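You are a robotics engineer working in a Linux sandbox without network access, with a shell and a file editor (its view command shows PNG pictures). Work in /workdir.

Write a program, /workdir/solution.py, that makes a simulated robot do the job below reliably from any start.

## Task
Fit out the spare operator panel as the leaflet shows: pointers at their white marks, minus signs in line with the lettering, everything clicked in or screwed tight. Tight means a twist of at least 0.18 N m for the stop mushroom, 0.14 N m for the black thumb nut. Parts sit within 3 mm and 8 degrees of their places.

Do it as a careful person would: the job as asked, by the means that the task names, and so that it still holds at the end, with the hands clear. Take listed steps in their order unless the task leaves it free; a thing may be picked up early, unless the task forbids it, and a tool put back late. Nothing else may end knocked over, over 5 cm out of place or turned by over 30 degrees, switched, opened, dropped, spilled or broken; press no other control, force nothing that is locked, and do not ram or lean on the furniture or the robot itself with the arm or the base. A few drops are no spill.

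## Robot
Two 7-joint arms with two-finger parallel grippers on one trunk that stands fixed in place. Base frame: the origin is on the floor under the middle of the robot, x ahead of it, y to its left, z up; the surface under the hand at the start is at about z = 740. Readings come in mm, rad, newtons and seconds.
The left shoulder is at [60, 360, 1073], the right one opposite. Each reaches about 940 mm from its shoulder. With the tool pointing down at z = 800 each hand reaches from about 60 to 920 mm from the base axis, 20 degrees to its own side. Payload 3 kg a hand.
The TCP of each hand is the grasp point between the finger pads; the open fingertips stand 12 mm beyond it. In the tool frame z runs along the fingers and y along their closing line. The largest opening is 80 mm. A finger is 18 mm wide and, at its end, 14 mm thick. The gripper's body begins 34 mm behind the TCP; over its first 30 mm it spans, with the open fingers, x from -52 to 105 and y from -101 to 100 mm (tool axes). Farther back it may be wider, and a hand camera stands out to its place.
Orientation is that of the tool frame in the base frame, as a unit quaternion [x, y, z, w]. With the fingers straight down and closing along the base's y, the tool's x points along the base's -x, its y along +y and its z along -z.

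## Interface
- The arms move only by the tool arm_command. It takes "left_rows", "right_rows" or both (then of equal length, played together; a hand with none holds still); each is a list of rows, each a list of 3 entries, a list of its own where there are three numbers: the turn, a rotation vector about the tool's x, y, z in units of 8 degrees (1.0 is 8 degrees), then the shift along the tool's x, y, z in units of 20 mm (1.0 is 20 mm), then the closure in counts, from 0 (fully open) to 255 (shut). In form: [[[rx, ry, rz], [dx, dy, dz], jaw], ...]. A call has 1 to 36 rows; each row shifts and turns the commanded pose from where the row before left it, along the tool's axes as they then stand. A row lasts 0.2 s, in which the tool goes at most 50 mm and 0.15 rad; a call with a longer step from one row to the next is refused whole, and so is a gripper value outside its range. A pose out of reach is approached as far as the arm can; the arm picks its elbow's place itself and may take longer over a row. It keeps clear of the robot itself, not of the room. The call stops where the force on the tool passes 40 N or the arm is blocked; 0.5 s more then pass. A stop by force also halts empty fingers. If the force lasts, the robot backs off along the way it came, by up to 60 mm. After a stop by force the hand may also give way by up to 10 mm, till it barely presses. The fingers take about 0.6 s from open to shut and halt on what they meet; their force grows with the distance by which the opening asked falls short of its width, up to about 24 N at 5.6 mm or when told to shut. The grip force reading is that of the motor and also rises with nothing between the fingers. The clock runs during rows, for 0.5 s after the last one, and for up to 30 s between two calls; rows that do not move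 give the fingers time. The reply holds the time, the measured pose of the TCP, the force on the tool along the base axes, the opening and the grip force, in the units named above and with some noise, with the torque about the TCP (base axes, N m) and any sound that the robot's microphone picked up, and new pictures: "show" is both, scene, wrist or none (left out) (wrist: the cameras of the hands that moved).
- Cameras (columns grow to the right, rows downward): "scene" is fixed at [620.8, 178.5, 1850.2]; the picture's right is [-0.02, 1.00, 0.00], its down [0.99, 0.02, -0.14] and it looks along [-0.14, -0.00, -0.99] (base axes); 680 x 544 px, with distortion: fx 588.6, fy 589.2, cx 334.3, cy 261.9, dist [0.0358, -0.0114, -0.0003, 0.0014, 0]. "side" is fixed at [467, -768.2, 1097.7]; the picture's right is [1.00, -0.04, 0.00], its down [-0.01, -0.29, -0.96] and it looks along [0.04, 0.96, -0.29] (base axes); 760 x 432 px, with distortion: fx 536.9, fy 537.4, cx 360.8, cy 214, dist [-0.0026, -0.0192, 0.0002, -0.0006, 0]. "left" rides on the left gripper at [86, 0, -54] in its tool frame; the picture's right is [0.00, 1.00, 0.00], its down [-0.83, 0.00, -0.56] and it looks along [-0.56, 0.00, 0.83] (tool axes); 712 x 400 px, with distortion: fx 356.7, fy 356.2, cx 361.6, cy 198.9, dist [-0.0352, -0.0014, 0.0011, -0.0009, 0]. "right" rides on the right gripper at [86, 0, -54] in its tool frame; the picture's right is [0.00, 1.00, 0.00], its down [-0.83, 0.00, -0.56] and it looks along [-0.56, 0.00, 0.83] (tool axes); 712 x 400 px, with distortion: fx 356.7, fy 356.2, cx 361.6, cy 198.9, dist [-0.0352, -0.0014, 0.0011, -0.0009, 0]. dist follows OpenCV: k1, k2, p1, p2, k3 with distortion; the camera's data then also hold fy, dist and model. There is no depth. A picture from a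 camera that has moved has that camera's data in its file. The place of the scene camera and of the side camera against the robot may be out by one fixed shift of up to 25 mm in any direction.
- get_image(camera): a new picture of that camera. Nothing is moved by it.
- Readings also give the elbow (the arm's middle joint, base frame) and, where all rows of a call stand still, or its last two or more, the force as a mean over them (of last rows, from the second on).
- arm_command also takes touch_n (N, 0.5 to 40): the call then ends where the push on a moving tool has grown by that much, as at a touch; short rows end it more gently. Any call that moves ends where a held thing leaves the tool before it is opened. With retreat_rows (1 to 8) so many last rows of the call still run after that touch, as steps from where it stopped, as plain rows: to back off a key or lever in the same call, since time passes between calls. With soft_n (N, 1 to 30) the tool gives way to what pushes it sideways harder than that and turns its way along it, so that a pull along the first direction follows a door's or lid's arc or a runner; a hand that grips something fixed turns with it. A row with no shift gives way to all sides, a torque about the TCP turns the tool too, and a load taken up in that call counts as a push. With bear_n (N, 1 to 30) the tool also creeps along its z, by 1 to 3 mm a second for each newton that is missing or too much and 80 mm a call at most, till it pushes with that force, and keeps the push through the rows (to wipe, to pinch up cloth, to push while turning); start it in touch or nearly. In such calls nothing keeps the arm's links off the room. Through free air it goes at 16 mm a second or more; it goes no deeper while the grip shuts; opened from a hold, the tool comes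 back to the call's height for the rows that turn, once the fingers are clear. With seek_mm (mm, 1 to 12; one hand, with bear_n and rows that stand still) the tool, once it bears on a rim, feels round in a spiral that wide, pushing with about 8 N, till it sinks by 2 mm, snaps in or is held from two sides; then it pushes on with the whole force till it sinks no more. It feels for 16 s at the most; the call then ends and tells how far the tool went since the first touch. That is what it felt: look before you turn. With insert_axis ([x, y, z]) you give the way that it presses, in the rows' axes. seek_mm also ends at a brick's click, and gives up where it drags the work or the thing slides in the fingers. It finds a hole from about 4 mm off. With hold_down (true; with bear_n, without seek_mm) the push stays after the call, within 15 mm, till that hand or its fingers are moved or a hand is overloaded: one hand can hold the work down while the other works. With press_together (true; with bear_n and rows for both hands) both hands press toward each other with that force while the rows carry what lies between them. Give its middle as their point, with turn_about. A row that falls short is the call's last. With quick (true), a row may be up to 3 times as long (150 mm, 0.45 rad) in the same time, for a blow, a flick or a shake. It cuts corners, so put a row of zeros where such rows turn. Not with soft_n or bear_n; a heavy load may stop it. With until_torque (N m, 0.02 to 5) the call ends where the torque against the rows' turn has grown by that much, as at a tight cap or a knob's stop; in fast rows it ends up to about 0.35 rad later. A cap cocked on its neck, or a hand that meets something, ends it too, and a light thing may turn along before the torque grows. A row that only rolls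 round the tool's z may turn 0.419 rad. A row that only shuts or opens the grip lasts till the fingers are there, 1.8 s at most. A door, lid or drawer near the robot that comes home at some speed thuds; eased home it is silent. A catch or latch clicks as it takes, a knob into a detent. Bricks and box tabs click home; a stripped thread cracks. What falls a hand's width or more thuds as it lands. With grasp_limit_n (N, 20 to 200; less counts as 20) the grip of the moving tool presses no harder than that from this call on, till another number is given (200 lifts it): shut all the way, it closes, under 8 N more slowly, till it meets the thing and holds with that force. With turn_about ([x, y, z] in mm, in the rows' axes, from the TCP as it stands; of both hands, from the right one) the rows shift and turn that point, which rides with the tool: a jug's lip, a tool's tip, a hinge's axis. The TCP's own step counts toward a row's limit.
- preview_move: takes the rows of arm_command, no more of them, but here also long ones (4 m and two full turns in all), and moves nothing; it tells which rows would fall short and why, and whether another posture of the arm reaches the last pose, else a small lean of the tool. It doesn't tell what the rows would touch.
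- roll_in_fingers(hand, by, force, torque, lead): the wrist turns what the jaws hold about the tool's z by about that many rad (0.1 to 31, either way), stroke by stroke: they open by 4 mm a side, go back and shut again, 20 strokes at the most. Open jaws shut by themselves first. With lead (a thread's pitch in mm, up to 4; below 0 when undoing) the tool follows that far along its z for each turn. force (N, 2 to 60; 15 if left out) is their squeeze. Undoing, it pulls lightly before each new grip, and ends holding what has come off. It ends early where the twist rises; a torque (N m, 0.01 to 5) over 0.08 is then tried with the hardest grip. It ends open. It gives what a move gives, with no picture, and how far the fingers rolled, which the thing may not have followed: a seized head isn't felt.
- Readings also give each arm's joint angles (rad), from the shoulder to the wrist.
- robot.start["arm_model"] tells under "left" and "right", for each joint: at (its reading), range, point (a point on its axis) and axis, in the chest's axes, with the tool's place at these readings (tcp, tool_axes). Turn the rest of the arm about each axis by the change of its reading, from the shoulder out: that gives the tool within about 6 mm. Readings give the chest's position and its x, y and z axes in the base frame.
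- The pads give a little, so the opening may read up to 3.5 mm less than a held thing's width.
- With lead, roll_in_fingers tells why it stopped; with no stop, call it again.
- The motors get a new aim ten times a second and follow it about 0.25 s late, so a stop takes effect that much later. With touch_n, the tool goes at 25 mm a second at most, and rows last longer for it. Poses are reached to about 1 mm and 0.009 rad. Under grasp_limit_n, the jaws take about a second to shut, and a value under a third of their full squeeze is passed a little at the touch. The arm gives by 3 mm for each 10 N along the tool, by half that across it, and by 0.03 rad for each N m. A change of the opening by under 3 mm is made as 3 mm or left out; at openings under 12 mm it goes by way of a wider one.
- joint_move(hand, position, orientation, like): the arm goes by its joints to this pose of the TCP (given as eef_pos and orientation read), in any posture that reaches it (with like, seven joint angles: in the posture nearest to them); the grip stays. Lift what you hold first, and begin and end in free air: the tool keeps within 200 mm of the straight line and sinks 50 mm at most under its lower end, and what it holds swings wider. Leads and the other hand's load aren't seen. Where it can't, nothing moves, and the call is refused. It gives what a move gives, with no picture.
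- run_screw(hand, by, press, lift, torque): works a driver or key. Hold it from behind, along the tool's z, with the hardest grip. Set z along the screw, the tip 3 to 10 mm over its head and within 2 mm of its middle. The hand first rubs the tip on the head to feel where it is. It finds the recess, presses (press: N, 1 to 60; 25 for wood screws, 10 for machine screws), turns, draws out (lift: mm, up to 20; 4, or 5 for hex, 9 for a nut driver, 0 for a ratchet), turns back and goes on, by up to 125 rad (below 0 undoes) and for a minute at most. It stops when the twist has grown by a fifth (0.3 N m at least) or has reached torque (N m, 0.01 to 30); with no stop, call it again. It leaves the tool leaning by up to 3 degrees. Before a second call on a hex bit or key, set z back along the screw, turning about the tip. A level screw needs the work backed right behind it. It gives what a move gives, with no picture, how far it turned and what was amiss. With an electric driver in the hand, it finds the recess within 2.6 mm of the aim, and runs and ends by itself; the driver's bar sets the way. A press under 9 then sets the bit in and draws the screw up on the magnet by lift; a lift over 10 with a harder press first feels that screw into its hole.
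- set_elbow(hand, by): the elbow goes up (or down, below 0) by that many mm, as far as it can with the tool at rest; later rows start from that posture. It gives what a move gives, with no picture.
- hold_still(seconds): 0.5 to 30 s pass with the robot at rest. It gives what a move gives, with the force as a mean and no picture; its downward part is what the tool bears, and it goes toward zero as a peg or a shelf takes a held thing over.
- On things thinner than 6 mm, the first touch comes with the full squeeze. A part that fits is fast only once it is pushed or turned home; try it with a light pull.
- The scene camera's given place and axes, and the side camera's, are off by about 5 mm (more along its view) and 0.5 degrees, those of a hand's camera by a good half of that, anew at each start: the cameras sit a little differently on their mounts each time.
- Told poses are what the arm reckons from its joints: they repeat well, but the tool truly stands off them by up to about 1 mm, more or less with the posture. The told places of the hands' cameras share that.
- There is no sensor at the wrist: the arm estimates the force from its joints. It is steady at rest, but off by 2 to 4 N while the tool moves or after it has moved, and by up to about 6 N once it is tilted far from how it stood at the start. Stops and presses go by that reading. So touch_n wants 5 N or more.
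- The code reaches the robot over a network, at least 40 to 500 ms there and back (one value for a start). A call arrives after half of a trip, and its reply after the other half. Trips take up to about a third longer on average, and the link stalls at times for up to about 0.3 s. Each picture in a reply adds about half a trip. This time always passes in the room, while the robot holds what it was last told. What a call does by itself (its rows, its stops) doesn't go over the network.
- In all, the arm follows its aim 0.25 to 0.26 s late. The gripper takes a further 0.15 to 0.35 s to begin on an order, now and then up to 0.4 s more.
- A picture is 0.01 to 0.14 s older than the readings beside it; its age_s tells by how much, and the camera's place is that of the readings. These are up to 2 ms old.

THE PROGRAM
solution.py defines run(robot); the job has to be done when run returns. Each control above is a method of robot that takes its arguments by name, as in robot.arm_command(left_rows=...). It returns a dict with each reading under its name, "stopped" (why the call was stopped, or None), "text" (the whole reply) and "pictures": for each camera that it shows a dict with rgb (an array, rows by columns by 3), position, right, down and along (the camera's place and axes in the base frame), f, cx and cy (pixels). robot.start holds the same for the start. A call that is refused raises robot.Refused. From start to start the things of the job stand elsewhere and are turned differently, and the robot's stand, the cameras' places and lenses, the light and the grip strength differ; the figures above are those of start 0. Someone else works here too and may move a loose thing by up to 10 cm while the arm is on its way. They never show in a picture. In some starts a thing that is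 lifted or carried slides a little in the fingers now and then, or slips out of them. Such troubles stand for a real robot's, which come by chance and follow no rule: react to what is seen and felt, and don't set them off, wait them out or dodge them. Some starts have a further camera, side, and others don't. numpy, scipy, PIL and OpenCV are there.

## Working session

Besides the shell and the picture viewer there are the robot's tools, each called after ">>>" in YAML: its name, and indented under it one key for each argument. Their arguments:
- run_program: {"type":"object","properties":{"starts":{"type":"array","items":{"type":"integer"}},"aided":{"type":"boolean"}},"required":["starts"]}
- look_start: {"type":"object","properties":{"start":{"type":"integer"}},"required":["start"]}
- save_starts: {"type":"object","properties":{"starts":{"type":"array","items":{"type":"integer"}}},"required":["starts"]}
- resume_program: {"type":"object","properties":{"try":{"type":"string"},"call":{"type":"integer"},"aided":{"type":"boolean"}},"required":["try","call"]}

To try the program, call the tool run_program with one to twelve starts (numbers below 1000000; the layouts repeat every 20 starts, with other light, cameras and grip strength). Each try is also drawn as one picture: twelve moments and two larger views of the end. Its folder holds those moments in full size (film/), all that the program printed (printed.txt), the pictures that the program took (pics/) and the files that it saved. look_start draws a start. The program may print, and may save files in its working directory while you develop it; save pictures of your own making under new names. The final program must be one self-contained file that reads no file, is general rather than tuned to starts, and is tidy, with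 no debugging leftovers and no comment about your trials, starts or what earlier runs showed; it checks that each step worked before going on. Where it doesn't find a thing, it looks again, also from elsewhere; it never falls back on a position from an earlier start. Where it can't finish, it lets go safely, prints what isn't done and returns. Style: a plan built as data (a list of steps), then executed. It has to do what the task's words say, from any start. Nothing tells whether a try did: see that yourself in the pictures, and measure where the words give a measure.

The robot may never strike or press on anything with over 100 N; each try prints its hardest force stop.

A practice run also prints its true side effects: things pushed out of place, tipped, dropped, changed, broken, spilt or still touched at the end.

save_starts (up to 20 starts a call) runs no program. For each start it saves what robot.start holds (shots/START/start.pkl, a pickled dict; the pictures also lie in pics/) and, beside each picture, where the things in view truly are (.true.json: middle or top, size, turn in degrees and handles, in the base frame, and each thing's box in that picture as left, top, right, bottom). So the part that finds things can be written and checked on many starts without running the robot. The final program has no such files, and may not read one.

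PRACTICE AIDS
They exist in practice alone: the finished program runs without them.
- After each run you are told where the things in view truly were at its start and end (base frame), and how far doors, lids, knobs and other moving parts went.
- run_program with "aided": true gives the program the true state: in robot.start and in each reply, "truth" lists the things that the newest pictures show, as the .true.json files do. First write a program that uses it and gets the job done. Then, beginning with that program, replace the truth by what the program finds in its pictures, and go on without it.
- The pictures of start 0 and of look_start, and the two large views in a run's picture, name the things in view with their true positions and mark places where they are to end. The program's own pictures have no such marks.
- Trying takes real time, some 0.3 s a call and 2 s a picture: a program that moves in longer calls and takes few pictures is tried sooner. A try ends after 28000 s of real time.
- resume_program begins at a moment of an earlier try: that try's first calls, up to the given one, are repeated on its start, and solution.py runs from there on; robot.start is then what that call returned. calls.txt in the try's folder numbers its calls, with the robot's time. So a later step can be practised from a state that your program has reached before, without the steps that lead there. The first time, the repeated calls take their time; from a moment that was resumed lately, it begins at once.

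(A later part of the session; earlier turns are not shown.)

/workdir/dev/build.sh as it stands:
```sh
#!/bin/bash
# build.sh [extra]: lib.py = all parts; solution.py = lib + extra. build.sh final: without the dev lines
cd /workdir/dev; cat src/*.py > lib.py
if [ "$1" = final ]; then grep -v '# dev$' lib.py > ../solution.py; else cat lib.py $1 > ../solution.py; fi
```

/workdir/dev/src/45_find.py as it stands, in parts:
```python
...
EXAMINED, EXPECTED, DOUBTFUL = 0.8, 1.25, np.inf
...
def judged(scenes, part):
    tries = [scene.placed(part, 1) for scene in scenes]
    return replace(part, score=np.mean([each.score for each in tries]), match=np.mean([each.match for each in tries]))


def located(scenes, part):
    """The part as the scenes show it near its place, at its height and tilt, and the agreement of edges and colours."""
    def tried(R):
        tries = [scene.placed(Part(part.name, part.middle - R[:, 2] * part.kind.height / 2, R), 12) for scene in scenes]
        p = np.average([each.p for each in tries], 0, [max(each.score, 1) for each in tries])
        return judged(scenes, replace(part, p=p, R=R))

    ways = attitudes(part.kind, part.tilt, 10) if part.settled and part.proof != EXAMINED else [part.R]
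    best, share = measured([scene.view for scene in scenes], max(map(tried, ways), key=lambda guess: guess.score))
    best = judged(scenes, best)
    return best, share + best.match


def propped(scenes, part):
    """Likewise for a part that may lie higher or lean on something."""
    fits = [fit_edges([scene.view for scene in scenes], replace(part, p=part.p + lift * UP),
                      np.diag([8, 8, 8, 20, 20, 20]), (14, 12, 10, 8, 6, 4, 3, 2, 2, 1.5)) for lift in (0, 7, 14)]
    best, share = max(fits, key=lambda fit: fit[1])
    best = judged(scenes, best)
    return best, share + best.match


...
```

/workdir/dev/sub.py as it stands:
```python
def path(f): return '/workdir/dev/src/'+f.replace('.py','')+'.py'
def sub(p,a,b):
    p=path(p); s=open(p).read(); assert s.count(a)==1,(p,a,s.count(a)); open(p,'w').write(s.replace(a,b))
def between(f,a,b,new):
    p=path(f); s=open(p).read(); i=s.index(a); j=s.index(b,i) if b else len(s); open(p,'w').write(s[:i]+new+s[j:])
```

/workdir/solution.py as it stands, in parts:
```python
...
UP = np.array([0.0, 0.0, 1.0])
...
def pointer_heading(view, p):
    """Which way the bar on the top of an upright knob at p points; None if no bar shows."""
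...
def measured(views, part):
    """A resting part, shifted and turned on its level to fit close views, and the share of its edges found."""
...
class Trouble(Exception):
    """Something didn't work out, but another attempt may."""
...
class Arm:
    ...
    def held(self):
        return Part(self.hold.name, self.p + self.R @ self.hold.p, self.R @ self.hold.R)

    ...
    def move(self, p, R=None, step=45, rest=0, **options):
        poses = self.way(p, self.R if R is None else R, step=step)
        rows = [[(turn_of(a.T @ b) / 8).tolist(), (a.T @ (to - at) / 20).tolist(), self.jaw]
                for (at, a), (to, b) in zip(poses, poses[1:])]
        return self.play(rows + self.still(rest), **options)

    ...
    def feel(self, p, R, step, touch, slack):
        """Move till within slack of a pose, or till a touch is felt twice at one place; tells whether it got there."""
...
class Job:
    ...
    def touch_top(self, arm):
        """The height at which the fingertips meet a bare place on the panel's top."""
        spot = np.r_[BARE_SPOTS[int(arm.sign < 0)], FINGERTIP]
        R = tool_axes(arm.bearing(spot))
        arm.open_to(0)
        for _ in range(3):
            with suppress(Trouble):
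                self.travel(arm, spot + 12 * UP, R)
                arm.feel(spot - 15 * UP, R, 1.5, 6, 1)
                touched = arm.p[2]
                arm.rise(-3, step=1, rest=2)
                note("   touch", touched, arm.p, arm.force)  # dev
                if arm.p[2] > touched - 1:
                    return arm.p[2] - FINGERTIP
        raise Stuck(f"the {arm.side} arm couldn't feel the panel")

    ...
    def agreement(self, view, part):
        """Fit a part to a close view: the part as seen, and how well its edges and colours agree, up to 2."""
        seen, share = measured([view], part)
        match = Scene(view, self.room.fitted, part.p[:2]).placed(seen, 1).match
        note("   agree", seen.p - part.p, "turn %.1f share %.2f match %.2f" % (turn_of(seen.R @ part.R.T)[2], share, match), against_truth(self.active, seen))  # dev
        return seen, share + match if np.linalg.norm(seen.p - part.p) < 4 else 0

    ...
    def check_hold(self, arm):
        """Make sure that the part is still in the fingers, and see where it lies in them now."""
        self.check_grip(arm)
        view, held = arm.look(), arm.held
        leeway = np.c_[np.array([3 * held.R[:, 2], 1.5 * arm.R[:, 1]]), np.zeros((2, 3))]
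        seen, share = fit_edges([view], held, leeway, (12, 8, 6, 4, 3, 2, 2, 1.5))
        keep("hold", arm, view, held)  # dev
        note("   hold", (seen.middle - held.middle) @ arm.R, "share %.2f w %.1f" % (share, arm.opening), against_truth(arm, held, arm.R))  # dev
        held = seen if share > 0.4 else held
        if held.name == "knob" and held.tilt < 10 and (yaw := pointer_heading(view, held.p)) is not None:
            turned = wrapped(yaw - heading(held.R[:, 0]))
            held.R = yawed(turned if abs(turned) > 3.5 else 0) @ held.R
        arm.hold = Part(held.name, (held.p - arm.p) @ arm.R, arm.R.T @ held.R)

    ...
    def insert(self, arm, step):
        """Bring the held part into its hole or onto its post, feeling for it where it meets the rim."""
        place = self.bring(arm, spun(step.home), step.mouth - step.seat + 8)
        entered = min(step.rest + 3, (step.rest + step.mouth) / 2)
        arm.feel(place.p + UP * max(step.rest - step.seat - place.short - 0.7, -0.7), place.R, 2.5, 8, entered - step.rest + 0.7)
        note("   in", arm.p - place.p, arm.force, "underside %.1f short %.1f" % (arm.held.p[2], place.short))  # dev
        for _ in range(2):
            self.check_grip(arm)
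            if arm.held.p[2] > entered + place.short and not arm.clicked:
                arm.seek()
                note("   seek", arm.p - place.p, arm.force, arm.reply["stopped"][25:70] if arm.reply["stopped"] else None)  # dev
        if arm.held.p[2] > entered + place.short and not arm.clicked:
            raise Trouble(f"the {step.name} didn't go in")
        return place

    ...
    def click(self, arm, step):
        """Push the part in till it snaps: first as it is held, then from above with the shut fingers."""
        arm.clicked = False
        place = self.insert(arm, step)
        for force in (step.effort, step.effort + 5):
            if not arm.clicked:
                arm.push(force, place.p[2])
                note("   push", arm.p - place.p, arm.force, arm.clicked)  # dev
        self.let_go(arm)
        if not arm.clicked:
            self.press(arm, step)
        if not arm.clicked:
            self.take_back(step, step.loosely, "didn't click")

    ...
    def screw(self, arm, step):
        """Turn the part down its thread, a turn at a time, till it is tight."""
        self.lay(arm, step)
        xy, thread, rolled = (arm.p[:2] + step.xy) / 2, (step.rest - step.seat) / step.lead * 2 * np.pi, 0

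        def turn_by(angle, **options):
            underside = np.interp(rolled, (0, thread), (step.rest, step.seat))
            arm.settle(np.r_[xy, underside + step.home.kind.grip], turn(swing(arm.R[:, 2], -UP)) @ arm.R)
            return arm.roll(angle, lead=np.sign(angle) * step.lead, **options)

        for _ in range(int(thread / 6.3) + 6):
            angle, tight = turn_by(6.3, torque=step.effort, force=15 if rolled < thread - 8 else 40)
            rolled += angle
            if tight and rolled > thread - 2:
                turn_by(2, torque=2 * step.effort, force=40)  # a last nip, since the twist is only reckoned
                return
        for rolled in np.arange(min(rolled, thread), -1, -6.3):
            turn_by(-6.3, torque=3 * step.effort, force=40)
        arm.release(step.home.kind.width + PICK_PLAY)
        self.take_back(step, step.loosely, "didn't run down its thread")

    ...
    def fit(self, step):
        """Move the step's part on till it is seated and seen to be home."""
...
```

>>> run_program:
  starts: [207,219,201,285,292,297]

```text
start 207: the program ran to its end; ended at 2082 s after 1114 calls; force stops 1, the hardest at 40 N; side effects: none; picture: runs/042_start207/film.png
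truly, at the start (base frame, mm): stop collar middle [728.0, 90.0, 745.0], turned -30.0 degrees; scale ring middle [352.0, -52.0, 744.0], turned 148.0 degrees; hand feed wheel middle [563.0, -206.0, 748.0], turned -139.0 degrees; green lamp lens middle [670.0, 378.0, 751.0], turned 8.0 degrees; orange lamp lens middle [518.0, 378.0, 751.0], turned -65.0 degrees; red lamp lens middle [682.0, 216.0, 751.0], turned 82.0 degrees; green push button middle [395.0, 134.0, 753.0], turned -107.0 degrees; red push button middle [453.0, 50.0, 753.0], turned -117.0 degrees; white push button middle [717.0, 398.0, 753.0], turned 36.0 degrees; blue push button middle [571.0, 430.0, 753.0], turned 159.0 degrees; pointer knob middle [639.0, 278.0, 749.0], turned 62.0 degrees; pointer knob middle [412.0, 372.0, 749.0], turned 107.0 degrees; pointer knob middle [780.0, -232.0, 749.0], turned -122.0 degrees; white plus keycap middle [438.0, -220.0, 750.0], turned 169.0 degrees; yellow minus keycap middle [427.0, -8.0, 750.0], turned 69.0 degrees; yellow minus keycap middle [765.0, -286.0, 750.0], turned 122.0 degrees
truly, at the end (base frame, mm): stop collar middle [622.0, 177.0, 791.0], turned -89.0 degrees; scale ring middle [525.0, -62.0, 790.0], turned 148.0 degrees; hand feed wheel middle [525.0, -62.0, 804.0], turned 176.0 degrees; green lamp lens middle [633.0, 112.0, 790.0], turned 91.0 degrees; orange lamp lens middle [633.0, 72.0, 790.0], turned 105.0 degrees; red lamp lens middle [633.0, 32.0, 790.0], turned 90.0 degrees; green push button middle [520.0, 185.0, 788.0], turned -107.0 degrees; red push button middle [520.0, 137.0, 788.0], turned -39.0 degrees; white push button middle [520.0, 89.0, 788.0], turned 36.0 degrees; blue push button middle [520.0, 41.0, 788.0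], turned 159.0 degrees; pointer knob middle [579.0, 116.0, 798.0], turned -90.0 degrees; pointer knob middle [579.0, 64.0, 798.0], turned -91.0 degrees; pointer knob middle [579.0, 12.0, 798.0], turned -91.0 degrees; white plus keycap middle [647.0, -62.0, 788.0], turned -180.0 degrees; yellow minus keycap middle [617.0, -32.0, 788.0], turned 91.0 degrees; yellow minus keycap middle [587.0, -62.0, 788.0], turned 90.0 degrees
Trying again: the part slipped out of the fingers.
Trying again: the part slipped out of the fingers.
Trying again: the knob slipped out of the fingers.
Trying again: the part slipped out of the fingers.
Trying again: the part slipped out of the fingers.
Trying again: the part slipped out of the fingers.
Trying again: the part slipped out of the fingers.
Trying again: the part slipped out of the fingers.
Trying again: the part slipped out of the fingers.
Trying again: the part slipped out of the fingers.
The panel is fitted out.

start 219: the program ran to its end; ended at 2585 s after 1185 calls; force stops 0; side effects: none; picture: runs/042_start219/film.png
truly, at the start (base frame, mm): stop collar middle [721.0, 196.0, 745.0], turned 126.0 degrees; scale ring middle [773.0, -224.0, 744.0], turned 179.0 degrees; hand feed wheel middle [679.0, -260.0, 748.0], turned -38.0 degrees; green lamp lens middle [714.0, 320.0, 751.0], turned -80.0 degrees; orange lamp lens middle [440.0, 101.0, 751.0], turned -37.0 degrees; red lamp lens middle [740.0, 396.0, 751.0], turned 97.0 degrees; green push button middle [604.0, 219.0, 753.0], turned -9.0 degrees; red push button middle [791.0, 48.0, 753.0], turned -11.0 degrees; white push button middle [413.0, 296.0, 753.0], turned 47.0 degrees; blue push button middle [522.0, 317.0, 753.0], turned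 -128.0 degrees; pointer knob middle [503.0, 202.0, 749.0], turned -143.0 degrees; pointer knob middle [614.0, 323.0, 749.0], turned -121.0 degrees; pointer knob middle [430.0, -158.0, 749.0], turned -52.0 degrees; white plus keycap middle [747.0, -62.0, 750.0], turned 43.0 degrees; yellow minus keycap middle [767.0, -159.0, 750.0], turned 71.0 degrees; yellow minus keycap middle [444.0, 18.0, 750.0], turned 129.0 degrees
truly, at the end (base frame, mm): stop collar middle [672.0, 125.0, 791.0], turned 69.0 degrees; scale ring middle [575.0, -111.0, 790.0], turned 134.0 degrees; hand feed wheel middle [576.0, -112.0, 804.0], turned -38.0 degrees; green lamp lens middle [683.0, 62.0, 790.0], turned 145.0 degrees; orange lamp lens middle [683.0, 22.0, 790.0], turned -72.0 degrees; red lamp lens middle [683.0, -18.0, 790.0], turned 82.0 degrees; green push button middle [570.0, 135.0, 788.0], turned -23.0 degrees; red push button middle [570.0, 87.0, 788.0], turned -100.0 degrees; white push button middle [570.0, 39.0, 788.0], turned 48.0 degrees; blue push button middle [570.0, -9.0, 788.0], turned -129.0 degrees; pointer knob middle [629.0, 66.0, 798.0], turned -90.0 degrees; pointer knob middle [622.0, 144.0, 795.0], turned -140.0 degrees; pointer knob middle [629.0, 14.0, 798.0], turned -91.0 degrees; white plus keycap middle [697.0, -112.0, 788.0], turned 90.0 degrees; yellow minus keycap middle [667.0, -82.0, 788.0], turned 90.0 degrees; yellow minus keycap middle [637.0, -112.0, 788.0], turned 90.0 degrees
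Trying again: the red button isn't where it was.
Trying again: the red button slipped out of the fingers.
Trying again: the part slipped out of the fingers.
Trying again: the knob wasn't gripped as meant.
Trying again: the knob wasn't gripped as meant.
Trying again: the knob can't be put down as it is held.
STUCK the knob couldn't be put aside
Trying again: the part slipped out of the fingers.
Trying again: the part slipped out of the fingers.
Trying again: the part slipped out of the fingers.
Trying again: the part slipped out of the fingers.
Trying again: the part slipped out of the fingers.
Trying again: the part slipped out of the fingers.
Not done: knob

start 201: the program ran to its end; ended at 3529 s after 1733 calls; force stops 0; side effects: none; picture: runs/042_start201/film.png
truly, at the start (base frame, mm): stop collar middle [677.0, 308.0, 745.0], turned -150.0 degrees; scale ring middle [778.0, -224.0, 744.0], turned 7.0 degrees; hand feed wheel middle [793.0, 4.0, 748.0], turned -61.0 degrees; green lamp lens middle [792.0, 271.0, 751.0], turned -116.0 degrees; orange lamp lens middle [462.0, 397.0, 751.0], turned 118.0 degrees; red lamp lens middle [477.0, 6.0, 751.0], turned 156.0 degrees; green push button middle [441.0, 278.0, 753.0], turned 97.0 degrees; red push button middle [785.0, 341.0, 753.0], turned 108.0 degrees; white push button middle [780.0, 159.0, 753.0], turned 164.0 degrees; blue push button middle [615.0, 231.0, 753.0], turned -61.0 degrees; pointer knob middle [609.0, 431.0, 749.0], turned -123.0 degrees; pointer knob middle [499.0, 128.0, 749.0], turned 144.0 degrees; pointer knob middle [593.0, -209.0, 749.0], turned 151.0 degrees; white plus keycap middle [650.0, -343.0, 750.0], turned -20.0 degrees; yellow minus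 keycap middle [682.0, -431.0, 750.0], turned -162.0 degrees; yellow minus keycap middle [765.0, -302.0, 750.0], turned -62.0 degrees
truly, at the end (base frame, mm): stop collar middle [673.0, 127.0, 791.0], turned -142.0 degrees; scale ring middle [575.0, -112.0, 790.0], turned -34.0 degrees; hand feed wheel middle [574.0, -112.0, 804.0], turned -39.0 degrees; green lamp lens middle [683.0, 62.0, 790.0], turned -142.0 degrees; orange lamp lens middle [683.0, 22.0, 790.0], turned 78.0 degrees; red lamp lens middle [683.0, -18.0, 790.0], turned -42.0 degrees; green push button middle [570.0, 135.0, 788.0], turned 97.0 degrees; red push button middle [570.0, 87.0, 788.0], turned 121.0 degrees; white push button middle [570.0, 39.0, 788.0], turned -143.0 degrees; blue push button middle [570.0, -9.0, 788.0], turned -62.0 degrees; pointer knob middle [629.0, -38.0, 798.0], turned -92.0 degrees; pointer knob middle [629.0, 66.0, 798.0], turned -90.0 degrees; pointer knob middle [629.0, 14.0, 798.0], turned -91.0 degrees; white plus keycap middle [697.0, -112.0, 788.0], turned 90.0 degrees; yellow minus keycap middle [637.0, -112.0, 788.0], turned 91.0 degrees; yellow minus keycap middle [667.0, -82.0, 788.0], turned -91.0 degrees
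Trying again: the part slipped out of the fingers.
Trying again: the part slipped out of the fingers.
Trying again: the part slipped out of the fingers.
Trying again: the part slipped out of the fingers.
Trying again: the knob slipped out of the fingers.
Trying again: the part slipped out of the fingers.
Trying again: the part slipped out of the fingers.
Trying again: the part slipped out of the fingers.
Trying again: the part slipped out of the fingers.
Trying again: the part slipped out of the fingers.
Trying again: the part slipped out of the fingers.
Trying again: the part slipped out of the fingers.
Trying again: the part slipped out of the fingers.
Trying again: the part slipped out of the fingers.
Trying again: the thumb nut couldn't be made out.
Trying again: the thumb nut isn't where it was.
STUCK no thumb nut was found
Not done: thumb nut

start 285: the program ran to its end; ended at 2192 s after 1090 calls; force stops 1, the hardest at 41 N; side effects: none; picture: runs/042_start285/film.png
truly, at the start (base frame, mm): stop collar middle [751.0, 47.0, 745.0], turned 21.0 degrees; scale ring middle [740.0, -330.0, 744.0], turned -163.0 degrees; hand feed wheel middle [494.0, -337.0, 748.0], turned 17.0 degrees; green lamp lens middle [374.0, 115.0, 751.0], turned -99.0 degrees; orange lamp lens middle [650.0, 123.0, 751.0], turned 35.0 degrees; red lamp lens middle [592.0, 269.0, 751.0], turned -97.0 degrees; green push button middle [480.0, 208.0, 753.0], turned 123.0 degrees; red push button middle [403.0, -69.0, 753.0], turned -152.0 degrees; white push button middle [756.0, 235.0, 753.0], turned 108.0 degrees; blue push button middle [588.0, 135.0, 753.0], turned 171.0 degrees; pointer knob middle [691.0, 326.0, 749.0], turned -136.0 degrees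; pointer knob middle [437.0, 90.0, 749.0], turned 134.0 degrees; pointer knob middle [565.0, -412.0, 749.0], turned -70.0 degrees; white plus keycap middle [656.0, -325.0, 750.0], turned -110.0 degrees; yellow minus keycap middle [751.0, -109.0, 750.0], turned 25.0 degrees; yellow minus keycap middle [631.0, -399.0, 750.0], turned 114.0 degrees
truly, at the end (base frame, mm): stop collar middle [623.0, 25.0, 791.0], turned 37.0 degrees; scale ring middle [525.0, -212.0, 790.0], turned 159.0 degrees; hand feed wheel middle [525.0, -211.0, 804.0], turned 49.0 degrees; green lamp lens middle [633.0, -38.0, 790.0], turned 134.0 degrees; orange lamp lens middle [633.0, -78.0, 790.0], turned -140.0 degrees; red lamp lens middle [633.0, -118.0, 790.0], turned -133.0 degrees; green push button middle [520.0, 35.0, 788.0], turned 123.0 degrees; red push button middle [520.0, -13.0, 788.0], turned -138.0 degrees; white push button middle [520.0, -61.0, 788.0], turned 100.0 degrees; blue push button middle [520.0, -109.0, 788.0], turned 171.0 degrees; pointer knob middle [579.0, -138.0, 798.0], turned -89.0 degrees; pointer knob middle [579.0, -34.0, 798.0], turned -89.0 degrees; pointer knob middle [579.0, -86.0, 798.0], turned -89.0 degrees; white plus keycap middle [647.0, -212.0, 788.0], turned -90.0 degrees; yellow minus keycap middle [617.0, -182.0, 788.0], turned 90.0 degrees; yellow minus keycap middle [587.0, -212.0, 788.0], turned 89.0 degrees
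Trying again: the part slipped out of the fingers.
Trying again: the part slipped out of the fingers.
Trying again: the part slipped out of the fingers.
Trying again: the part slipped out of the fingers.
Trying again: the part slipped out of the fingers.
Trying again: the fingers met something on their way to the scale ring.
Trying again: the part slipped out of the fingers.
Trying again: the part slipped out of the fingers.
Trying again: the part slipped out of the fingers.
The panel is fitted out.

start 292: the program ran to its end; ended at 3008 s after 1341 calls; force stops 0; side effects: none; picture: runs/042_start292/film.png
truly, at the start (base frame, mm): stop collar middle [592.0, 288.0, 745.0], turned 31.0 degrees; scale ring middle [715.0, -293.0, 744.0], turned -108.0 degrees; hand feed wheel middle [654.0, -456.0, 748.0], turned -67.0 degrees; green lamp lens middle [694.0, 57.0, 751.0], turned -175.0 degrees; orange lamp lens middle [651.0, 127.0, 751.0], turned -70.0 degrees; red lamp lens middle [440.0, 100.0, 751.0], turned 157.0 degrees; green push button middle [526.0, 162.0, 753.0], turned -56.0 degrees; red push button middle [769.0, 322.0, 753.0], turned -62.0 degrees; white push button middle [719.0, 111.0, 753.0], turned -166.0 degrees; blue push button middle [748.0, 267.0, 753.0], turned -153.0 degrees; pointer knob middle [729.0, -42.0, 749.0], turned -101.0 degrees; pointer knob middle [631.0, 209.0, 749.0], turned 13.0 degrees; pointer knob middle [390.0, -123.0, 749.0], turned -56.0 degrees; white plus keycap middle [690.0, -223.0, 750.0], turned 178.0 degrees; yellow minus keycap middle [785.0, -362.0, 750.0], turned 177.0 degrees; yellow minus keycap middle [572.0, -354.0, 750.0], turned -2.0 degrees
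truly, at the end (base frame, mm): stop collar middle [623.0, 27.0, 791.0], turned 6.0 degrees; scale ring middle [525.0, -212.0, 790.0], turned 94.0 degrees; hand feed wheel middle [525.0, -212.0, 804.0], turned 67.0 degrees; green lamp lens middle [633.0, -38.0, 790.0], turned 101.0 degrees; orange lamp lens middle [633.0, -78.0, 790.0], turned 105.0 degrees; red lamp lens middle [633.0, -118.0, 790.0], turned -66.0 degrees; green push button middle [520.0, 35.0, 788.0], turned 3.0 degrees; red push button middle [520.0, -13.0, 788.0], turned -32.0 degrees; white push button middle [520.0, -61.0, 788.0], turned -166.0 degrees; blue push button middle [520.0, -109.0, 788.0], turned -138.0 degrees; pointer knob middle [579.0, -34.0, 798.0], turned -89.0 degrees; pointer knob middle [579.0, -138.0, 798.0], turned -90.0 degrees; pointer knob middle [579.0, -86.0, 798.0], turned -89.0 degrees; white plus keycap middle [617.0, -242.0, 788.0], turned 1.0 degrees; yellow minus keycap middle [587.0, -212.0, 788.0], turned -89.0 degrees; yellow minus keycap middle [617.0, -182.0, 788.0], turned 89.0 degrees
Trying again: the part slipped out of the fingers.
Trying again: the part slipped out of the fingers.
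Trying again: the part slipped out of the fingers.
Trying again: the part slipped out of the fingers.
Trying again: the plus keycap couldn't be made out.
Trying again: the part slipped out of the fingers.
Trying again: the part slipped out of the fingers.
Trying again: the part slipped out of the fingers.
Trying again: the part slipped out of the fingers.
Trying again: the part slipped out of the fingers.
The panel is fitted out.

start 297: the program ran to its end; ended at 2451 s after 1327 calls; force stops 1, the hardest at 40 N; side effects: none; picture: runs/042_start297/film.png
truly, at the start (base frame, mm): stop collar middle [766.0, -24.0, 745.0], turned 123.0 degrees; scale ring middle [804.0, -376.0, 744.0], turned -112.0 degrees; hand feed wheel middle [701.0, -274.0, 748.0], turned -32.0 degrees; green lamp lens middle [522.0, 138.0, 751.0], turned -105.0 degrees; orange lamp lens middle [850.0, 224.0, 751.0], turned -178.0 degrees; red lamp lens middle [492.0, 237.0, 751.0], turned -151.0 degrees; green push button middle [442.0, 197.0, 753.0], turned 97.0 degrees; red push button middle [512.0, -67.0, 753.0], turned -86.0 degrees; white push button middle [771.0, 75.0, 753.0], turned -99.0 degrees; blue push button middle [488.0, 19.0, 753.0], turned -135.0 degrees; pointer knob middle [618.0, 420.0, 749.0], turned -128.0 degrees; pointer knob middle [468.0, 114.0, 749.0], turned 120.0 degrees; pointer knob middle [637.0, -368.0, 749.0], turned -9.0 degrees; white plus keycap middle [789.0, -98.0, 750.0], turned -61.0 degrees; yellow minus keycap middle [512.0, -205.0, 750.0], turned 153.0 degrees; yellow minus keycap middle [761.0, -155.0, 750.0], turned -163.0 degrees
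truly, at the end (base frame, mm): stop collar middle [674.0, 77.0, 791.0], turned 173.0 degrees; scale ring middle [575.0, -162.0, 790.0], turned -126.0 degrees; hand feed wheel middle [575.0, -162.0, 804.0], turned -77.0 degrees; green lamp lens middle [683.0, 12.0, 790.0], turned 128.0 degrees; orange lamp lens middle [683.0, -28.0, 790.0], turned 153.0 degrees; red lamp lens middle [683.0, -68.0, 790.0], turned 169.0 degrees; green push button middle [570.0, 85.0, 788.0], turned 97.0 degrees; red push button middle [570.0, 37.0, 788.0], turned -146.0 degrees; white push button middle [570.0, -11.0, 788.0], turned -120.0 degrees; blue push button middle [570.0, -59.0, 788.0], turned -29.0 degrees; pointer knob middle [629.0, -88.0, 798.0], turned -90.0 degrees; pointer knob middle [629.0, 16.0, 798.0], turned -91.0 degrees; pointer knob middle [629.0, -36.0, 798.0], turned -90.0 degrees; white plus keycap middle [697.0, -162.0, 788.0], turned -90.0 degrees; yellow minus keycap middle [637.0, -162.0, 788.0], turned 90.0 degrees; yellow minus keycap middle [667.0, -132.0, 788.0], turned -90.0 degrees
Trying again: the part slipped out of the fingers.
Trying again: the part slipped out of the fingers.
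Trying again: the part slipped out of the fingers.
Trying again: the part slipped out of the fingers.
Trying again: the white button isn't where it was.
Trying again: the part slipped out of the fingers.
Trying again: the part slipped out of the fingers.
Trying again: the part slipped out of the fingers.
Trying again: the part slipped out of the fingers.
Trying again: the part slipped out of the fingers.
Trying again: the part slipped out of the fingers.
Trying again: the part slipped out of the fingers.
The panel is fitted out.
```

```bash
cd /workdir; grep -c SABOTAGE runs/042_*/log.txt; awk '/SABOTAGE knob/{f=1} f{print} /STUCK/{if(f) exit}' runs/042_start219/log.txt | tail -60 | cut -c1-230
```

```text
runs/042_start201/log.txt:14
runs/042_start207/log.txt:9
runs/042_start219/log.txt:8
runs/042_start285/log.txt:7
runs/042_start292/log.txt:9
runs/042_start297/log.txt:11
   survey right 100 250 knob
   survey right -160 250 knob
   survey right -130 60 knob
   reposed [-49.8 232.6  92.3] [ 0.9  0.3 -0.6  2.3  0.3  0.5 -0.2] [ 0.2  0.2  0.   2.4 -0.   0.5  0. ]
   examine ['105 z-34 1.15 1.00', '180 z-36 1.00 0.93', '0 z-36 1.01 0.69', '110 z-33 1.16 0.97', '176 z-38 1.17 0.98', '5 z-29 1.20 0.78'] [ -2.  208.8 -34.4] 
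  move left [ -2.  208.8 -34.4] cost 9.6 yaw 89 pitch -0 w 24 doubt 0.0 -> [ 15.8 375.2 -31.9] pitch 0
   sight [ -1.3 206.9 -34.4] tilt 105 agreement 1.07 match 0.74 n 10 
  move left [ -1.3 206.9 -34.4] cost 9.8 yaw 86 pitch -0 w 24 doubt 0.0 -> [ 15.8 375.6 -31.9] pitch 0
   agree [-0.1 -0.2  0. ] turn 0.3 share 0.25 match 0.84 
   grip [-0.1 -0.9  0.3] w 26.3 of 23.8 [ 0.9 -2.7 -0.9] 43.4
TROUBLE the knob wasn't gripped as meant
STEP knob (4, -38) attempt 2 t 1132.0
   survey left 100 250 knob
   survey left -160 250 knob
   survey left -130 60 knob
   survey left 60 430 knob
   survey right 100 250 knob
   survey right -160 250 knob
   survey right -130 60 knob
   survey right 60 430 knob
   survey right 0 60 knob
   survey right 110 40 knob
   survey right -90 200 knob
   survey right 120 260 knob
   survey right -200 430 knob
   survey right 130 500 knob
   survey left 0 60 knob
   survey left 110 40 knob
   survey left -90 200 knob
   survey left 120 260 knob
   survey left -200 430 knob
   survey left 130 500 knob
   survey left 100 250 knob
   reposed [-28.5 157.1  94.4] [ 0.8  0.4 -0.4  2.1  0.1  0.6  1.4] [ 0.4  0.3  0.   2.1 -0.2  0.6  1.5]
   examine ['105 z-34 1.12 1.00', '180 z-36 1.07 0.94', '0 z-36 1.06 0.76', '102 z-29 1.18 0.84', '176 z-40 1.16 0.98', '13 z-33 1.25 0.69'] [ -1.8 206.8 -34.4] 
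  move left [ -1.8 206.8 -34.4] cost 9.8 yaw -93 pitch -0 w 24 doubt 0.0 -> [ 15.8 350.5 -31.9] pitch 0
   sight [ -0.3 210.  -34.4] tilt 105 agreement 1.21 match 0.91 n 10 
  move left [ -0.3 210.  -34.4] cost 9.4 yaw -94 pitch -0 w 24 doubt 0.0 -> [ 15.8 375.6 -31.9] pitch 0
   agree [0.1 0.3 0. ] turn -1.4 share 0.19 match 0.97 
   grip [-0.4  0.1 -0.5] w 26.2 of 23.8 [-0.7 -0.4  1.8] 43.4
TROUBLE the knob wasn't gripped as meant
STEP knob (4, -38) attempt 3 t 1296.6
   reposed [ -2.5 256.4  94.4] [-0.3  0.4  0.5  2.2 -0.1  0.6 -1.3] [ 0.1  0.3  0.   2.2  0.1  0.6 -1.5]
   examine ['105 z-34 1.18 1.00', '180 z-37 1.07 0.93', '0 z-36 1.05 0.65', '99 z-28 1.13 0.79', '179 z-39 1.15 0.95', '7 z-33 1.26 0.60'] [ -2.  207.5 -34.4] 
  move left [ -2.  207.5 -34.4] cost 10.9 yaw 89 pitch -20 w 24 doubt 0.0 -> [ 17.1 379.7 -31.9] pitch 20
   sight [ -2.9 203.5 -34.4] tilt 105 agreement 1.19 match 0.76 n 10 
  move left [ -2.9 203.5 -34.4] cost 11.0 yaw -267 pitch -17 w 24 doubt 0.0 -> [ 16.8 354.2 -31.9] pitch 18
   agree [-0.4 -0.3  0. ] turn 2.5 share 0.24 match 0.88 
   grip [ 0.3 -0.5  0.3] w 18.8 of 23.8 [ 0.  -1.4  2.2] 42.9
   hold [ 0.1  1.1 -0.3] share 0.11 w 18.8 
   down [ 0.2 -0.2  0. ] [-0.9 -0.2 -0.6] short 0.0
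   examine ['105 z-34 1.49 1.00', '180 z-36 0.98 0.88', '0 z-36 0.82 0.43', '108 z-34 1.45 0.99', '177 z-38 1.07 0.94', '5 z-34 1.00 0.59'] [ 28.1 358.8 -34.4] 
  move left [ 28.1 358.8 -34.4] cost 7.3 yaw -113 pitch -50 w 20 doubt 0.5 -> [ -3.  143.    0.1] pitch 55
   sight [ 29.  358.3 -34.4] tilt 105 agreement 1.46 match 0.75 n 10 
  move left [ 29.  358.3 -34.4] cost 7.0 yaw -116 pitch -50 w 20 doubt 0.5 -> [ -3.  143.    0.1] pitch 55
   agree [-0.7  0.1  0. ] turn 1.5 share 0.94 match 0.84 
   grip [ 0.  -0.   0.7] w 18.6 of 20.0 [-3.  -2.   0.8] 43.5
   hold [ 0.3 -0.6  0.2] share 0.65 w 18.6 
TROUBLE the knob can't be put down as it is held
STUCK the knob couldn't be put aside
```

```bash
cd /workdir; sed -n '/STEP thumb nut/,$p' runs/042_start201/log.txt | cut -c1-200 | grep -v "survey" | head -60; for s in 207 285 297; do echo == $s; grep -B8 -A4 "STOPPED.*40 N\|STOPPED.*force" runs/042_start$s/log.txt | cut -c1-220; done
```

```text
STEP thumb nut (-50, -112) attempt 0 t 2854.1
  move right [-129.  -214.7  -38.4] cost 2.0 yaw 0 pitch -0 w 26 doubt 0.0 -> [ -50.  -112.    25.9] pitch 0
   sight [-129.7 -215.8  -38.4] tilt 0 agreement 1.88 match 0.94 n 1 
  move right [-129.7 -215.8  -38.4] cost 1.6 yaw 0 pitch -0 w 26 doubt 0.0 -> [ -50.  -112.    25.9] pitch 0
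   agree [ 0.8 -0.1  0. ] turn 0.0 share 0.94 match 0.98 
   grip [-0.2  1.  -0.6] w 25.2 of 25.5 [2.3 0.7 0.5] 35.5
   SABOTAGE thumb nut [ -69.6 -137.5   80.6]
TROUBLE the part slipped out of the fingers
STEP thumb nut (-50, -112) attempt 1 t 2897.3
   examine ['180 z8 0.31 1.00', '90 z12 0.29 0.59', '0 z8 0.27 0.44', '0 z41 0.00 -1.46', '148 z26 0.42 0.45', '104 z22 0.34 0.44', '27 z24 0.32 0.18'] [ -49.4 -115.9    7.6] 
   examine ['180 z-38 1.82 1.00', '0 z-38 1.06 0.78', '90 z-34 1.04 0.69'] [-154.7 -204.   -38.4] 
  move right [-154.7 -204.   -38.4] cost 6.8 yaw -179 pitch 20 w 24 doubt 0.0 -> [  -7.  -153.3   12.2] pitch 70
   sight [-154.2 -204.   -38.5] tilt 180 agreement 1.70 match 0.90 n 1 
  move right [-154.2 -204.   -38.5] cost 6.6 yaw -181 pitch 20 w 24 doubt 0.0 -> [  -7.  -153.3   12.2] pitch 70
   agree [-0.5 -0.1  0. ] turn 4.4 share 0.55 match 0.96 
   grip [-0.7 -0.5  0.5] w 24.8 of 24.5 [ 0.7 -1.4  1. ] 34.6
   reposed [  -6.6 -154.8  100. ] [ 0.4  0.7 -0.4  1.9  1.4  1.6  0.6] [-0.   0.6  0.1  1.9  1.2  1.4  0.6]
   hold [-0.3 -1.1 -0.8] share 0.45 w 24.8 
   down [-0.1  0.1 -1.9] [3.4 0.7 5. ] short 2.4
   examine ['90 z12 1.53 0.92', '0 z8 1.19 1.00', '180 z8 1.12 1.00'] [ -10.8 -145.9   12.2] 
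  move right [ -10.8 -145.9   12.2] cost 9.6 yaw -74 pitch 10 w 26 doubt 1.0 -> [  -8.6 -147.5    1.8] pitch 68
   sight [ -10.4 -147.    12.2] tilt 90 agreement 1.75 match 0.95 n 1 
  move right [ -10.4 -147.    12.2] cost 8.9 yaw -75 pitch 10 w 26 doubt 1.0 -> [  -8.6 -147.5    1.8] pitch 68
   agree [-0.2 -0.   0. ] turn 0.1 share 0.64 match 0.98 
   grip [-0.1  0.4  0.2] w 24.8 of 25.5 [ 0.9 -0.1  1. ] 34.9
   hold [-0.3  0.1  0.1] share 0.20 w 24.8 
   down [-0.1  0.  -1.7] [4.6 0.2 4.9] short 1.0
   examine ['0 z8 1.55 0.96', '180 z8 1.06 1.00', '90 z12 1.04 0.84'] [ -10.2 -147.7    7.6] 
  move right [ -10.2 -147.7    7.6] cost 2.0 yaw -255 pitch -0 w 26 doubt 0.0 -> [ -50.  -112.    25.9] pitch 0
   sight [  -9.3 -155.5    7.6] tilt 0 agreement 0.69 match 0.41 n 1 
   examine ['0 z8 1.72 1.00', '180 z8 1.21 0.96', '90 z12 1.04 0.89'] [ -10.4 -147.8    7.6] 
  move right [ -10.4 -147.8    7.6] cost 2.0 yaw -255 pitch -0 w 26 doubt 0.0 -> [ -50.  -112.    25.9] pitch 0
   sight [  -9.3 -156.     7.6] tilt 0 agreement 0.71 match 0.41 n 1 
   examine ['0 z8 1.71 1.00', '180 z8 1.13 0.96', '90 z12 1.04 0.90'] [ -10.1 -147.8    7.6] 
  move right [ -10.1 -147.8    7.6] cost 2.0 yaw -255 pitch -0 w 26 doubt 0.0 -> [ -50.  -112.    25.9] pitch 0
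   sight [  -8.9 -155.9    7.6] tilt 0 agreement 0.71 match 0.41 n 1 
   examine ['0 z8 1.70 1.00', '180 z8 1.22 0.97', '90 z12 1.07 0.90'] [ -10.1 -147.8    7.6] 
  move right [ -10.1 -147.8    7.6] cost 2.0 yaw -255 pitch -0 w 26 doubt 0.0 -> [ -50.  -112.    25.9] pitch 0
   sight [  -9.7 -155.6    7.6] tilt 0 agreement 0.68 match 0.39 n 1 
   examine ['0 z8 1.74 1.00', '180 z8 1.25 0.96', '90 z12 1.06 0.89'] [ -10.1 -147.9    7.6] 
TROUBLE the thumb nut couldn't be made out
STEP thumb nut (-50, -112) attempt 2 t 3140.0
   examine ['180 z8 0.32 1.00', '90 z12 0.30 0.66', '0 z8 0.24 0.59', '0 z41 0.19 0.26', '155 z23 0.39 0.50', '87 z26 0.32 0.26', '26 z24 0.35 0.37'] [ -55.1 -116.5    7.6] 
   examine ['0 z8 1.59 0.98', '180 z8 1.05 1.00', '90 z12 1.03 0.86'] [ -10.3 -147.8    7.6] 
  move right [ -10.3 -147.8    7.6] cost 2.4 yaw -75 pitch -0 w 26 doubt 0.0 -> [ -50.  -112.    25.9] pitch 0
   sight [ -10.7 -143.     7.6] tilt 0 agreement 0.95 match 0.77 n 1 
  move right [ -10.7 -143.     7.6] cost 4.5 yaw -75 pitch -0 w 26 doubt 0.0 -> [ -50.  -112.    25.9] pitch 0
   agree [ 0.1 -0.7  0. ] turn 0.0 share 0.12 match 0.95 
   grip [-0.4  0.1  0.3] w 24.8 of 25.5 [ 1.  -0.8  2.2] 34.8
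   hold [-0.  -1.3 -2.5] share 0.66 w 24.8 
   in [ 0.2  0.3 13.2] [1.6 0.5 2.1] underside 39.1 short 0.0
   roll [ -49.3 -111.3   50.3] ['fingers rolled: 0.0', 'strokes: 0', 'stopped: the jaws are shut, and hold nothing']
   roll [ -49.8 -112.3   50.4] ['fingers rolled: 0.0', 'strokes: 0', 'stopped: the jaws are shut, and hold nothing']
   roll [ -49.1 -112.3   50.7] ['fingers rolled: 0.0', 'strokes: 0', 'stopped: the jaws are shut, and hold nothing']
   roll [ -49.1 -111.1   49.6] ['fingers rolled: 0.0', 'strokes: 0', 'stopped: the jaws are shut, and hold nothing']
   roll [ -49.5 -111.4   49.7] ['fingers rolled: 0.0', 'strokes: 0', 'stopped: the jaws are shut, and hold nothing']
   roll [ -49.5 -111.4   49.7] ['fingers rolled: 0.0', 'strokes: 0', 'stopped: the jaws are shut, and hold nothing']
   roll [ -49.5 -111.4   49.7] ['fingers rolled: 0.0', 'strokes: 0', 'stopped: the jaws are shut, and hold nothing']
   roll [ -49.5 -111.4   49.7] ['fingers rolled: 0.0', 'strokes: 0', 'stopped: the jaws are shut, and hold nothing']
   roll [ -49.5 -111.4   49.7] ['fingers rolled: 0.0', 'strokes: 0', 'stopped: the jaws are shut, and hold nothing']
== 207
   STOPPED: stopped in row 9 (left hand): the force on the tool passed its limit at 40 N (the readings are from after the stop); the commanded [ -2.  143.3  12.5] [-1.8  0.4 -0.9]
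   touch 12.399999999999977 [ -2.1 143.4  12.4] [-3.9  0.9  6.4]
   reposed [ 15.5  34.  103.1] [-0.2  0.5  0.8  2.  -0.5  0.8 -2.1] [ 0.4  0.4  0.1  2.  -0.1  0.7 -2.4]
   reposed [-19.5  14.9 103.1] [ 1.   0.4 -0.5  2.1  0.3  0.7  1.2] [ 0.4  0.3  0.1  2.1 -0.1  0.7  1.4]
calibrated left [573.7  50.9 786.4] -0.01 0.17 6 [ 1.1  1.2 -3.9 -0.   0.   0.4]
== 285
   survey right -200 430 scale ring
   survey right 130 500 scale ring
   survey right 100 250 scale ring
   examine ['0 z5 1.14 1.00', '0 z5 0.34 0.23', '8 z9 1.39 0.93', '4 z13 0.49 0.32'] [ -13.  -134.7    4.7] 
  move right [ -14.  -134.5    8.7] cost 8.0 yaw -138 pitch -40 w 57 doubt 1.0 -> [ -50. -112.    0.] pitch 32
   sight [ -15.4 -136.1    8.7] tilt 8 agreement 1.40 match 0.58 n 5 
  move right [ -15.4 -136.1    8.7] cost 8.6 yaw -139 pitch -50 w 57 doubt 1.0 -> [ -50. -112.    0.] pitch 42
   agree [ 0.  -0.2  0. ] turn -1.9 share 0.50 match 0.81 
   STOPPED: stopped in row 2 (right hand): the force on the tool passed its limit at 41 N (the readings are from after the stop); the commande [ -15.2 -137.6   40.3] [ 1.1 -2.7  4.4]
TROUBLE the fingers met something on their way to the scale ring
STEP scale ring (-50, -112) attempt 2 t 1378.0
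   survey right 100 250 scale ring
   examine ['0 z5 1.14 1.00', '0 z5 0.37 0.25', '8 z9 1.41 0.92', '7 z18 0.42 0.21'] [ -12.9 -134.6    4.7] 
== 297
   examine ['94 z11 1.65 1.00', '0 z14 0.96 0.67', '180 z14 0.56 0.36'] [20.7 54.7 11.2] 
  move left [20.7 54.7 11.2] cost 13.9 yaw -5 pitch -0 w 27 doubt 3.0 -> [ 37.7 330.9 -33.9] pitch 0
   sight [20.8 55.  11.2] tilt 94 agreement 1.61 match 0.96 n 18 
  move left [20.8 55.  11.2] cost 13.4 yaw 2 pitch -0 w 24 doubt 2.0 -> [ 38.  330.1 -33.9] pitch 0
   agree [-0.2 -0.6  0. ] turn -1.9 share 0.73 match 0.97 
   grip [ 0.5 -0.  -0. ] w 22.2 of 24.4 [ 0.6 -1.   1.5] 32.0
   hold [-0.6 -0.7 -0. ] share 0.59 w 22.2 
   down [ 0.   0.6 -1.8] [-0.6 -0.4  2.5] short 0.0
   STOPPED: stopped in row 1 (left hand): the force on the tool passed its limit at 40 N (the readings are from after the stop); the commanded [ 24.7 325.1 -34. ] [ 0.8 -1.5 -0.4]
  move left [ 25.  325.  -34.8] cost 6.4 yaw -158 pitch -40 w 22 doubt 0.0 -> [ -3. 143.   0.] pitch 54
   sight [ 23.7 324.9 -34.8] tilt 94 agreement 1.56 match 0.88 n 18 
  move left [ 23.7 324.9 -34.8] cost 6.3 yaw -162 pitch -50 w 22 doubt 0.5 -> [ -3. 143.   0.] pitch 44
   agree [-0.7 -0.7  0. ] turn -0.7 share 0.78 match 0.91 
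```

```bash
cd /workdir; python3 - <<'EOF'
import glob,re,collections
import numpy as np
d=collections.defaultdict(list)
for f in glob.glob('runs/029_*/log.txt')+glob.glob('runs/037_*/log.txt')+glob.glob('runs/04[12]_*/log.txt'):
    name=None
    for l in open(f):
        if l.startswith('STEP'): name=l[5:l.index('(')].strip()
        m=re.search(r'^   in .*underside ([-\d.]+) short ([-\d.]+)',l)
        if m: d[name].append((float(m[1])-float(m[2]),f[5:17]))
for n in ('scale ring','stop collar','hand wheel','stop mushroom','thumb nut'):
    v=sorted(d[n]); print(n,len(v),[x[0] for x in v[:2]],np.median([x[0] for x in v]),v[-5:])
EOF
```

```text
scale ring 28 [-0.7, -0.30000000000000004] 0.2 [(0.7, '029_start235'), (0.8, '037_start262'), (1.9, '029_start200'), (3.5, '041_start269'), (7.9, '041_start264')]
stop collar 28 [-0.8, -0.6] 0.0 [(0.4, '042_start285'), (0.5, '037_start266'), (0.5, '041_start279'), (0.6, '041_start267'), (0.6, '041_start278')]
hand wheel 28 [9.0, 9.1] 10.0 [(10.5, '029_start215'), (10.5, '041_start273'), (10.6, '037_start261'), (10.6, '037_start262'), (10.6, '041_start268')]
stop mushroom 28 [13.9, 14.2] 14.7 [(15.0, '041_start269'), (15.0, '042_start297'), (15.1, '041_start268'), (15.3, '041_start264'), (15.4, '041_start272')]
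thumb nut 29 [33.3, 33.4] 34.1 [(34.4, '037_start264'), (34.4, '041_start269'), (34.7, '042_start207'), (35.0, '042_start285'), (39.1, '042_start201')]
```

```bash
cd /workdir; for s in 269 264; do sed -n '/STEP scale ring/,/STEP stop collar/p' runs/041_start$s/log.txt | cut -c1-200; echo; done; sed -n '/STEP scale ring/,/STEP stop collar/p' runs/029_start200/log.txt | cut -c1-200
```

```text
STEP scale ring (-50, -112) attempt 0 t 1086.9
  move right [ -31.4 -255.   -41.3] cost 1.8 yaw 60 pitch -0 w 57 doubt 0.0 -> [ -50. -112.    0.] pitch 0
   sight [ -32.4 -255.   -41.3] tilt 0 agreement 1.66 match 0.86 n 5 
  move right [ -32.4 -255.   -41.3] cost 1.6 yaw 60 pitch -0 w 57 doubt 0.0 -> [ -50. -112.    0.] pitch 0
   agree [0.6 0.4 0. ] turn 0.0 share 0.76 match 0.90 
   grip [-0.5 -0.1 -0.3] w 56.6 of 57.3 [-0.2  0.1 -1.4] 32.7
   hold [-0.  -1.2 -0.4] share 0.56 w 56.6 
   in [0.4 0.3 3.4] [-0.9  0.7 -1.1] underside 3.7 short 0.2
   agree [0.3 0.2 0. ] turn 0.0 share 0.70 match 0.58 
STEP stop collar (48, 126) attempt 0 t 1127.0

STEP scale ring (-50, -112) attempt 0 t 863.8
  move right [ 132.1 -179.3  -41.3] cost 1.7 yaw -240 pitch -0 w 57 doubt 0.0 -> [ -50. -112.    0.] pitch 0
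   sight [ 132.2 -179.4  -41.3] tilt 0 agreement 1.70 match 0.76 n 6 
  move right [ 132.2 -179.4  -41.3] cost 1.6 yaw -240 pitch -0 w 57 doubt 0.0 -> [ -50. -112.    0.] pitch 0
   agree [-0.2  0.7  0. ] turn 0.0 share 0.71 match 0.92 
   grip [-0.3  0.   0.6] w 56.6 of 57.3 [ 1.2 -0.2  0.4] 27.2
   reposed [ -50.1 -111.9  130. ] [-0.2  0.1  0.6  2.4 -0.1  0.7 -1.9] [ 0.3  0.1  0.1  2.4 -0.   0.6 -1.9]
   hold [-0.  -1.3  0.1] share 0.78 w 56.6 
   in [ 0.2 -0.2  7.9] [ 0.3  0.3 -1.3] underside 7.9 short 0.0
   agree [-0.5  0.1  0. ] turn 0.0 share 0.71 match 0.69 
STEP stop collar (48, 126) attempt 0 t 909.2

STEP scale ring (-50, -112) attempt 0 t 1069.8
  move right [  89.5 -239.8  -41.3] cost 1.5 yaw 90 pitch -0 w 57 doubt 0.0 -> [ -50. -112.    0.] pitch 0
   sight [  90.1 -241.2  -41.3] tilt 0 agreement 1.67 match 0.75 n 6 | true-est [-1.1 -0.8 -0.7] dyaw 110.0 tilt 0
  move right [  90.1 -241.2  -41.3] cost 1.4 yaw 90 pitch -0 w 57 doubt 0.0 -> [ -50. -112.    0.] pitch 0
   agree [-0.   0.2  0. ] turn 0.0 share 0.74 match 0.91 | true-est [-1.1 -1.  -0.7] dyaw 110.0 tilt 0
   grip [-0.2  0.4  0.3] w 56.6 of 57.3 [-2.8 -0.5  1. ] 27.8
   hold [ 0.  -2.   1.3] share 0.46 w 56.6 | true-est [-0.9 -1.3  3.3] dyaw 111.0 tilt 1
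   in [-0.3 -0.7  1.9] [-2.4 -2.8  2.7] underside 1.9 short 0.0
   agree [0.1 0.2 0. ] turn 0.0 share 0.79 match 0.62 | true-est [-0.1 -0.2 -0.6] dyaw 66.0 tilt 0
STEP stop collar (48, 126) attempt 0 t 1109.6
```

```bash
cd /workdir/dev; cat > /tmp/e.py <<'EOF'
import sys; sys.path.insert(0,'/workdir/dev')
from sub import *
sub('70_job', '''        arm.clicked = False
        place = self.insert(arm, step)
''', '''        place = self.insert(arm, step)
''')
sub('70_job', '''        entered = min(step.rest + 3, (step.rest + step.mouth) / 2)
''', '''        entered, arm.clicked = min(step.rest + 3, (step.rest + step.mouth) / 2), False
''')
sub('70_job', '''        if held.name == "knob" and held.tilt < 10 and (yaw := pointer_heading(view, held.p)) is not None:
''', '''        if held.name == "knob" and self.move and self.move.seats and (yaw := pointer_heading(view, held.p)) is not None:
''')
sub('70_job', '''            rolled += angle
            if tight and''', '''            rolled += angle
            if arm.opening < 0.5 * arm.grip:
                raise Trouble(f"the {step.name} isn't on its thread")
            if tight and''')
sub('70_job', '''arm.feel(spot - 15 * UP, R, 1.5, 6, 1)''', '''arm.feel(spot - 15 * UP, R, 1, 6, 1)''')
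sub('45_find', '''    best, share = measured([scene.view for scene in scenes], max(map(tried, ways), key=lambda guess: guess.score))
    best = judged(scenes, best)
    return best, share + best.match
''', '''    guesses = [max(map(tried, ways), key=lambda guess: guess.score)] + [part] * (part.proof == EXAMINED)
    return best_fit(scenes, [measured([scene.view for scene in scenes], guess) for guess in guesses])
''')
sub('45_find', '''    best, share = max(fits, key=lambda fit: fit[1])
    best = judged(scenes, best)
    return best, share + best.match
''', '''    return best_fit(scenes, fits)
''')
sub('45_find', '''def located(scenes, part):''', '''def best_fit(scenes, fits):
    """Of parts fitted to edges, each with its share of them, the one that agrees best, and its agreement."""
    fits = [(judged(scenes, part), share) for part, share in fits]
    return max(((part, share + part.match) for part, share in fits), key=lambda fit: fit[1])


def located(scenes, part):''')
EOF
python3 /tmp/e.py; sed -n '/^def judged/,/^def overlap/p' src/45_find.py; ./build.sh x_sab.py; python3 -m py_compile ../solution.py
```

```text
def judged(scenes, part):
    tries = [scene.placed(part, 1) for scene in scenes]
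    return replace(part, score=np.mean([each.score for each in tries]), match=np.mean([each.match for each in tries]))


def best_fit(scenes, fits):
    """Of parts fitted to edges, each with its share of them, the one that agrees best, and its agreement."""
    fits = [(judged(scenes, part), share) for part, share in fits]
    return max(((part, share + part.match) for part, share in fits), key=lambda fit: fit[1])


def located(scenes, part):
    """The part as the scenes show it near its place, at its height and tilt, and the agreement of edges and colours."""
    def tried(R):
        tries = [scene.placed(Part(part.name, part.middle - R[:, 2] * part.kind.height / 2, R), 12) for scene in scenes]
        p = np.average([each.p for each in tries], 0, [max(each.score, 1) for each in tries])
        return judged(scenes, replace(part, p=p, R=R))

    ways = attitudes(part.kind, part.tilt, 10) if part.settled and part.proof != EXAMINED else [part.R]
    guesses = [max(map(tried, ways), key=lambda guess: guess.score)] + [part] * (part.proof == EXAMINED)
    return best_fit(scenes, [measured([scene.view for scene in scenes], guess) for guess in guesses])


def propped(scenes, part):
    """Likewise for a part that may lie higher or lean on something."""
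    fits = [fit_edges([scene.view for scene in scenes], replace(part, p=part.p + lift * UP),
                      np.diag([8, 8, 8, 20, 20, 20]), (14, 12, 10, 8, 6, 4, 3, 2, 2, 1.5)) for lift in (0, 7, 14)]
    return best_fit(scenes, fits)


def overlap(a, b):
```

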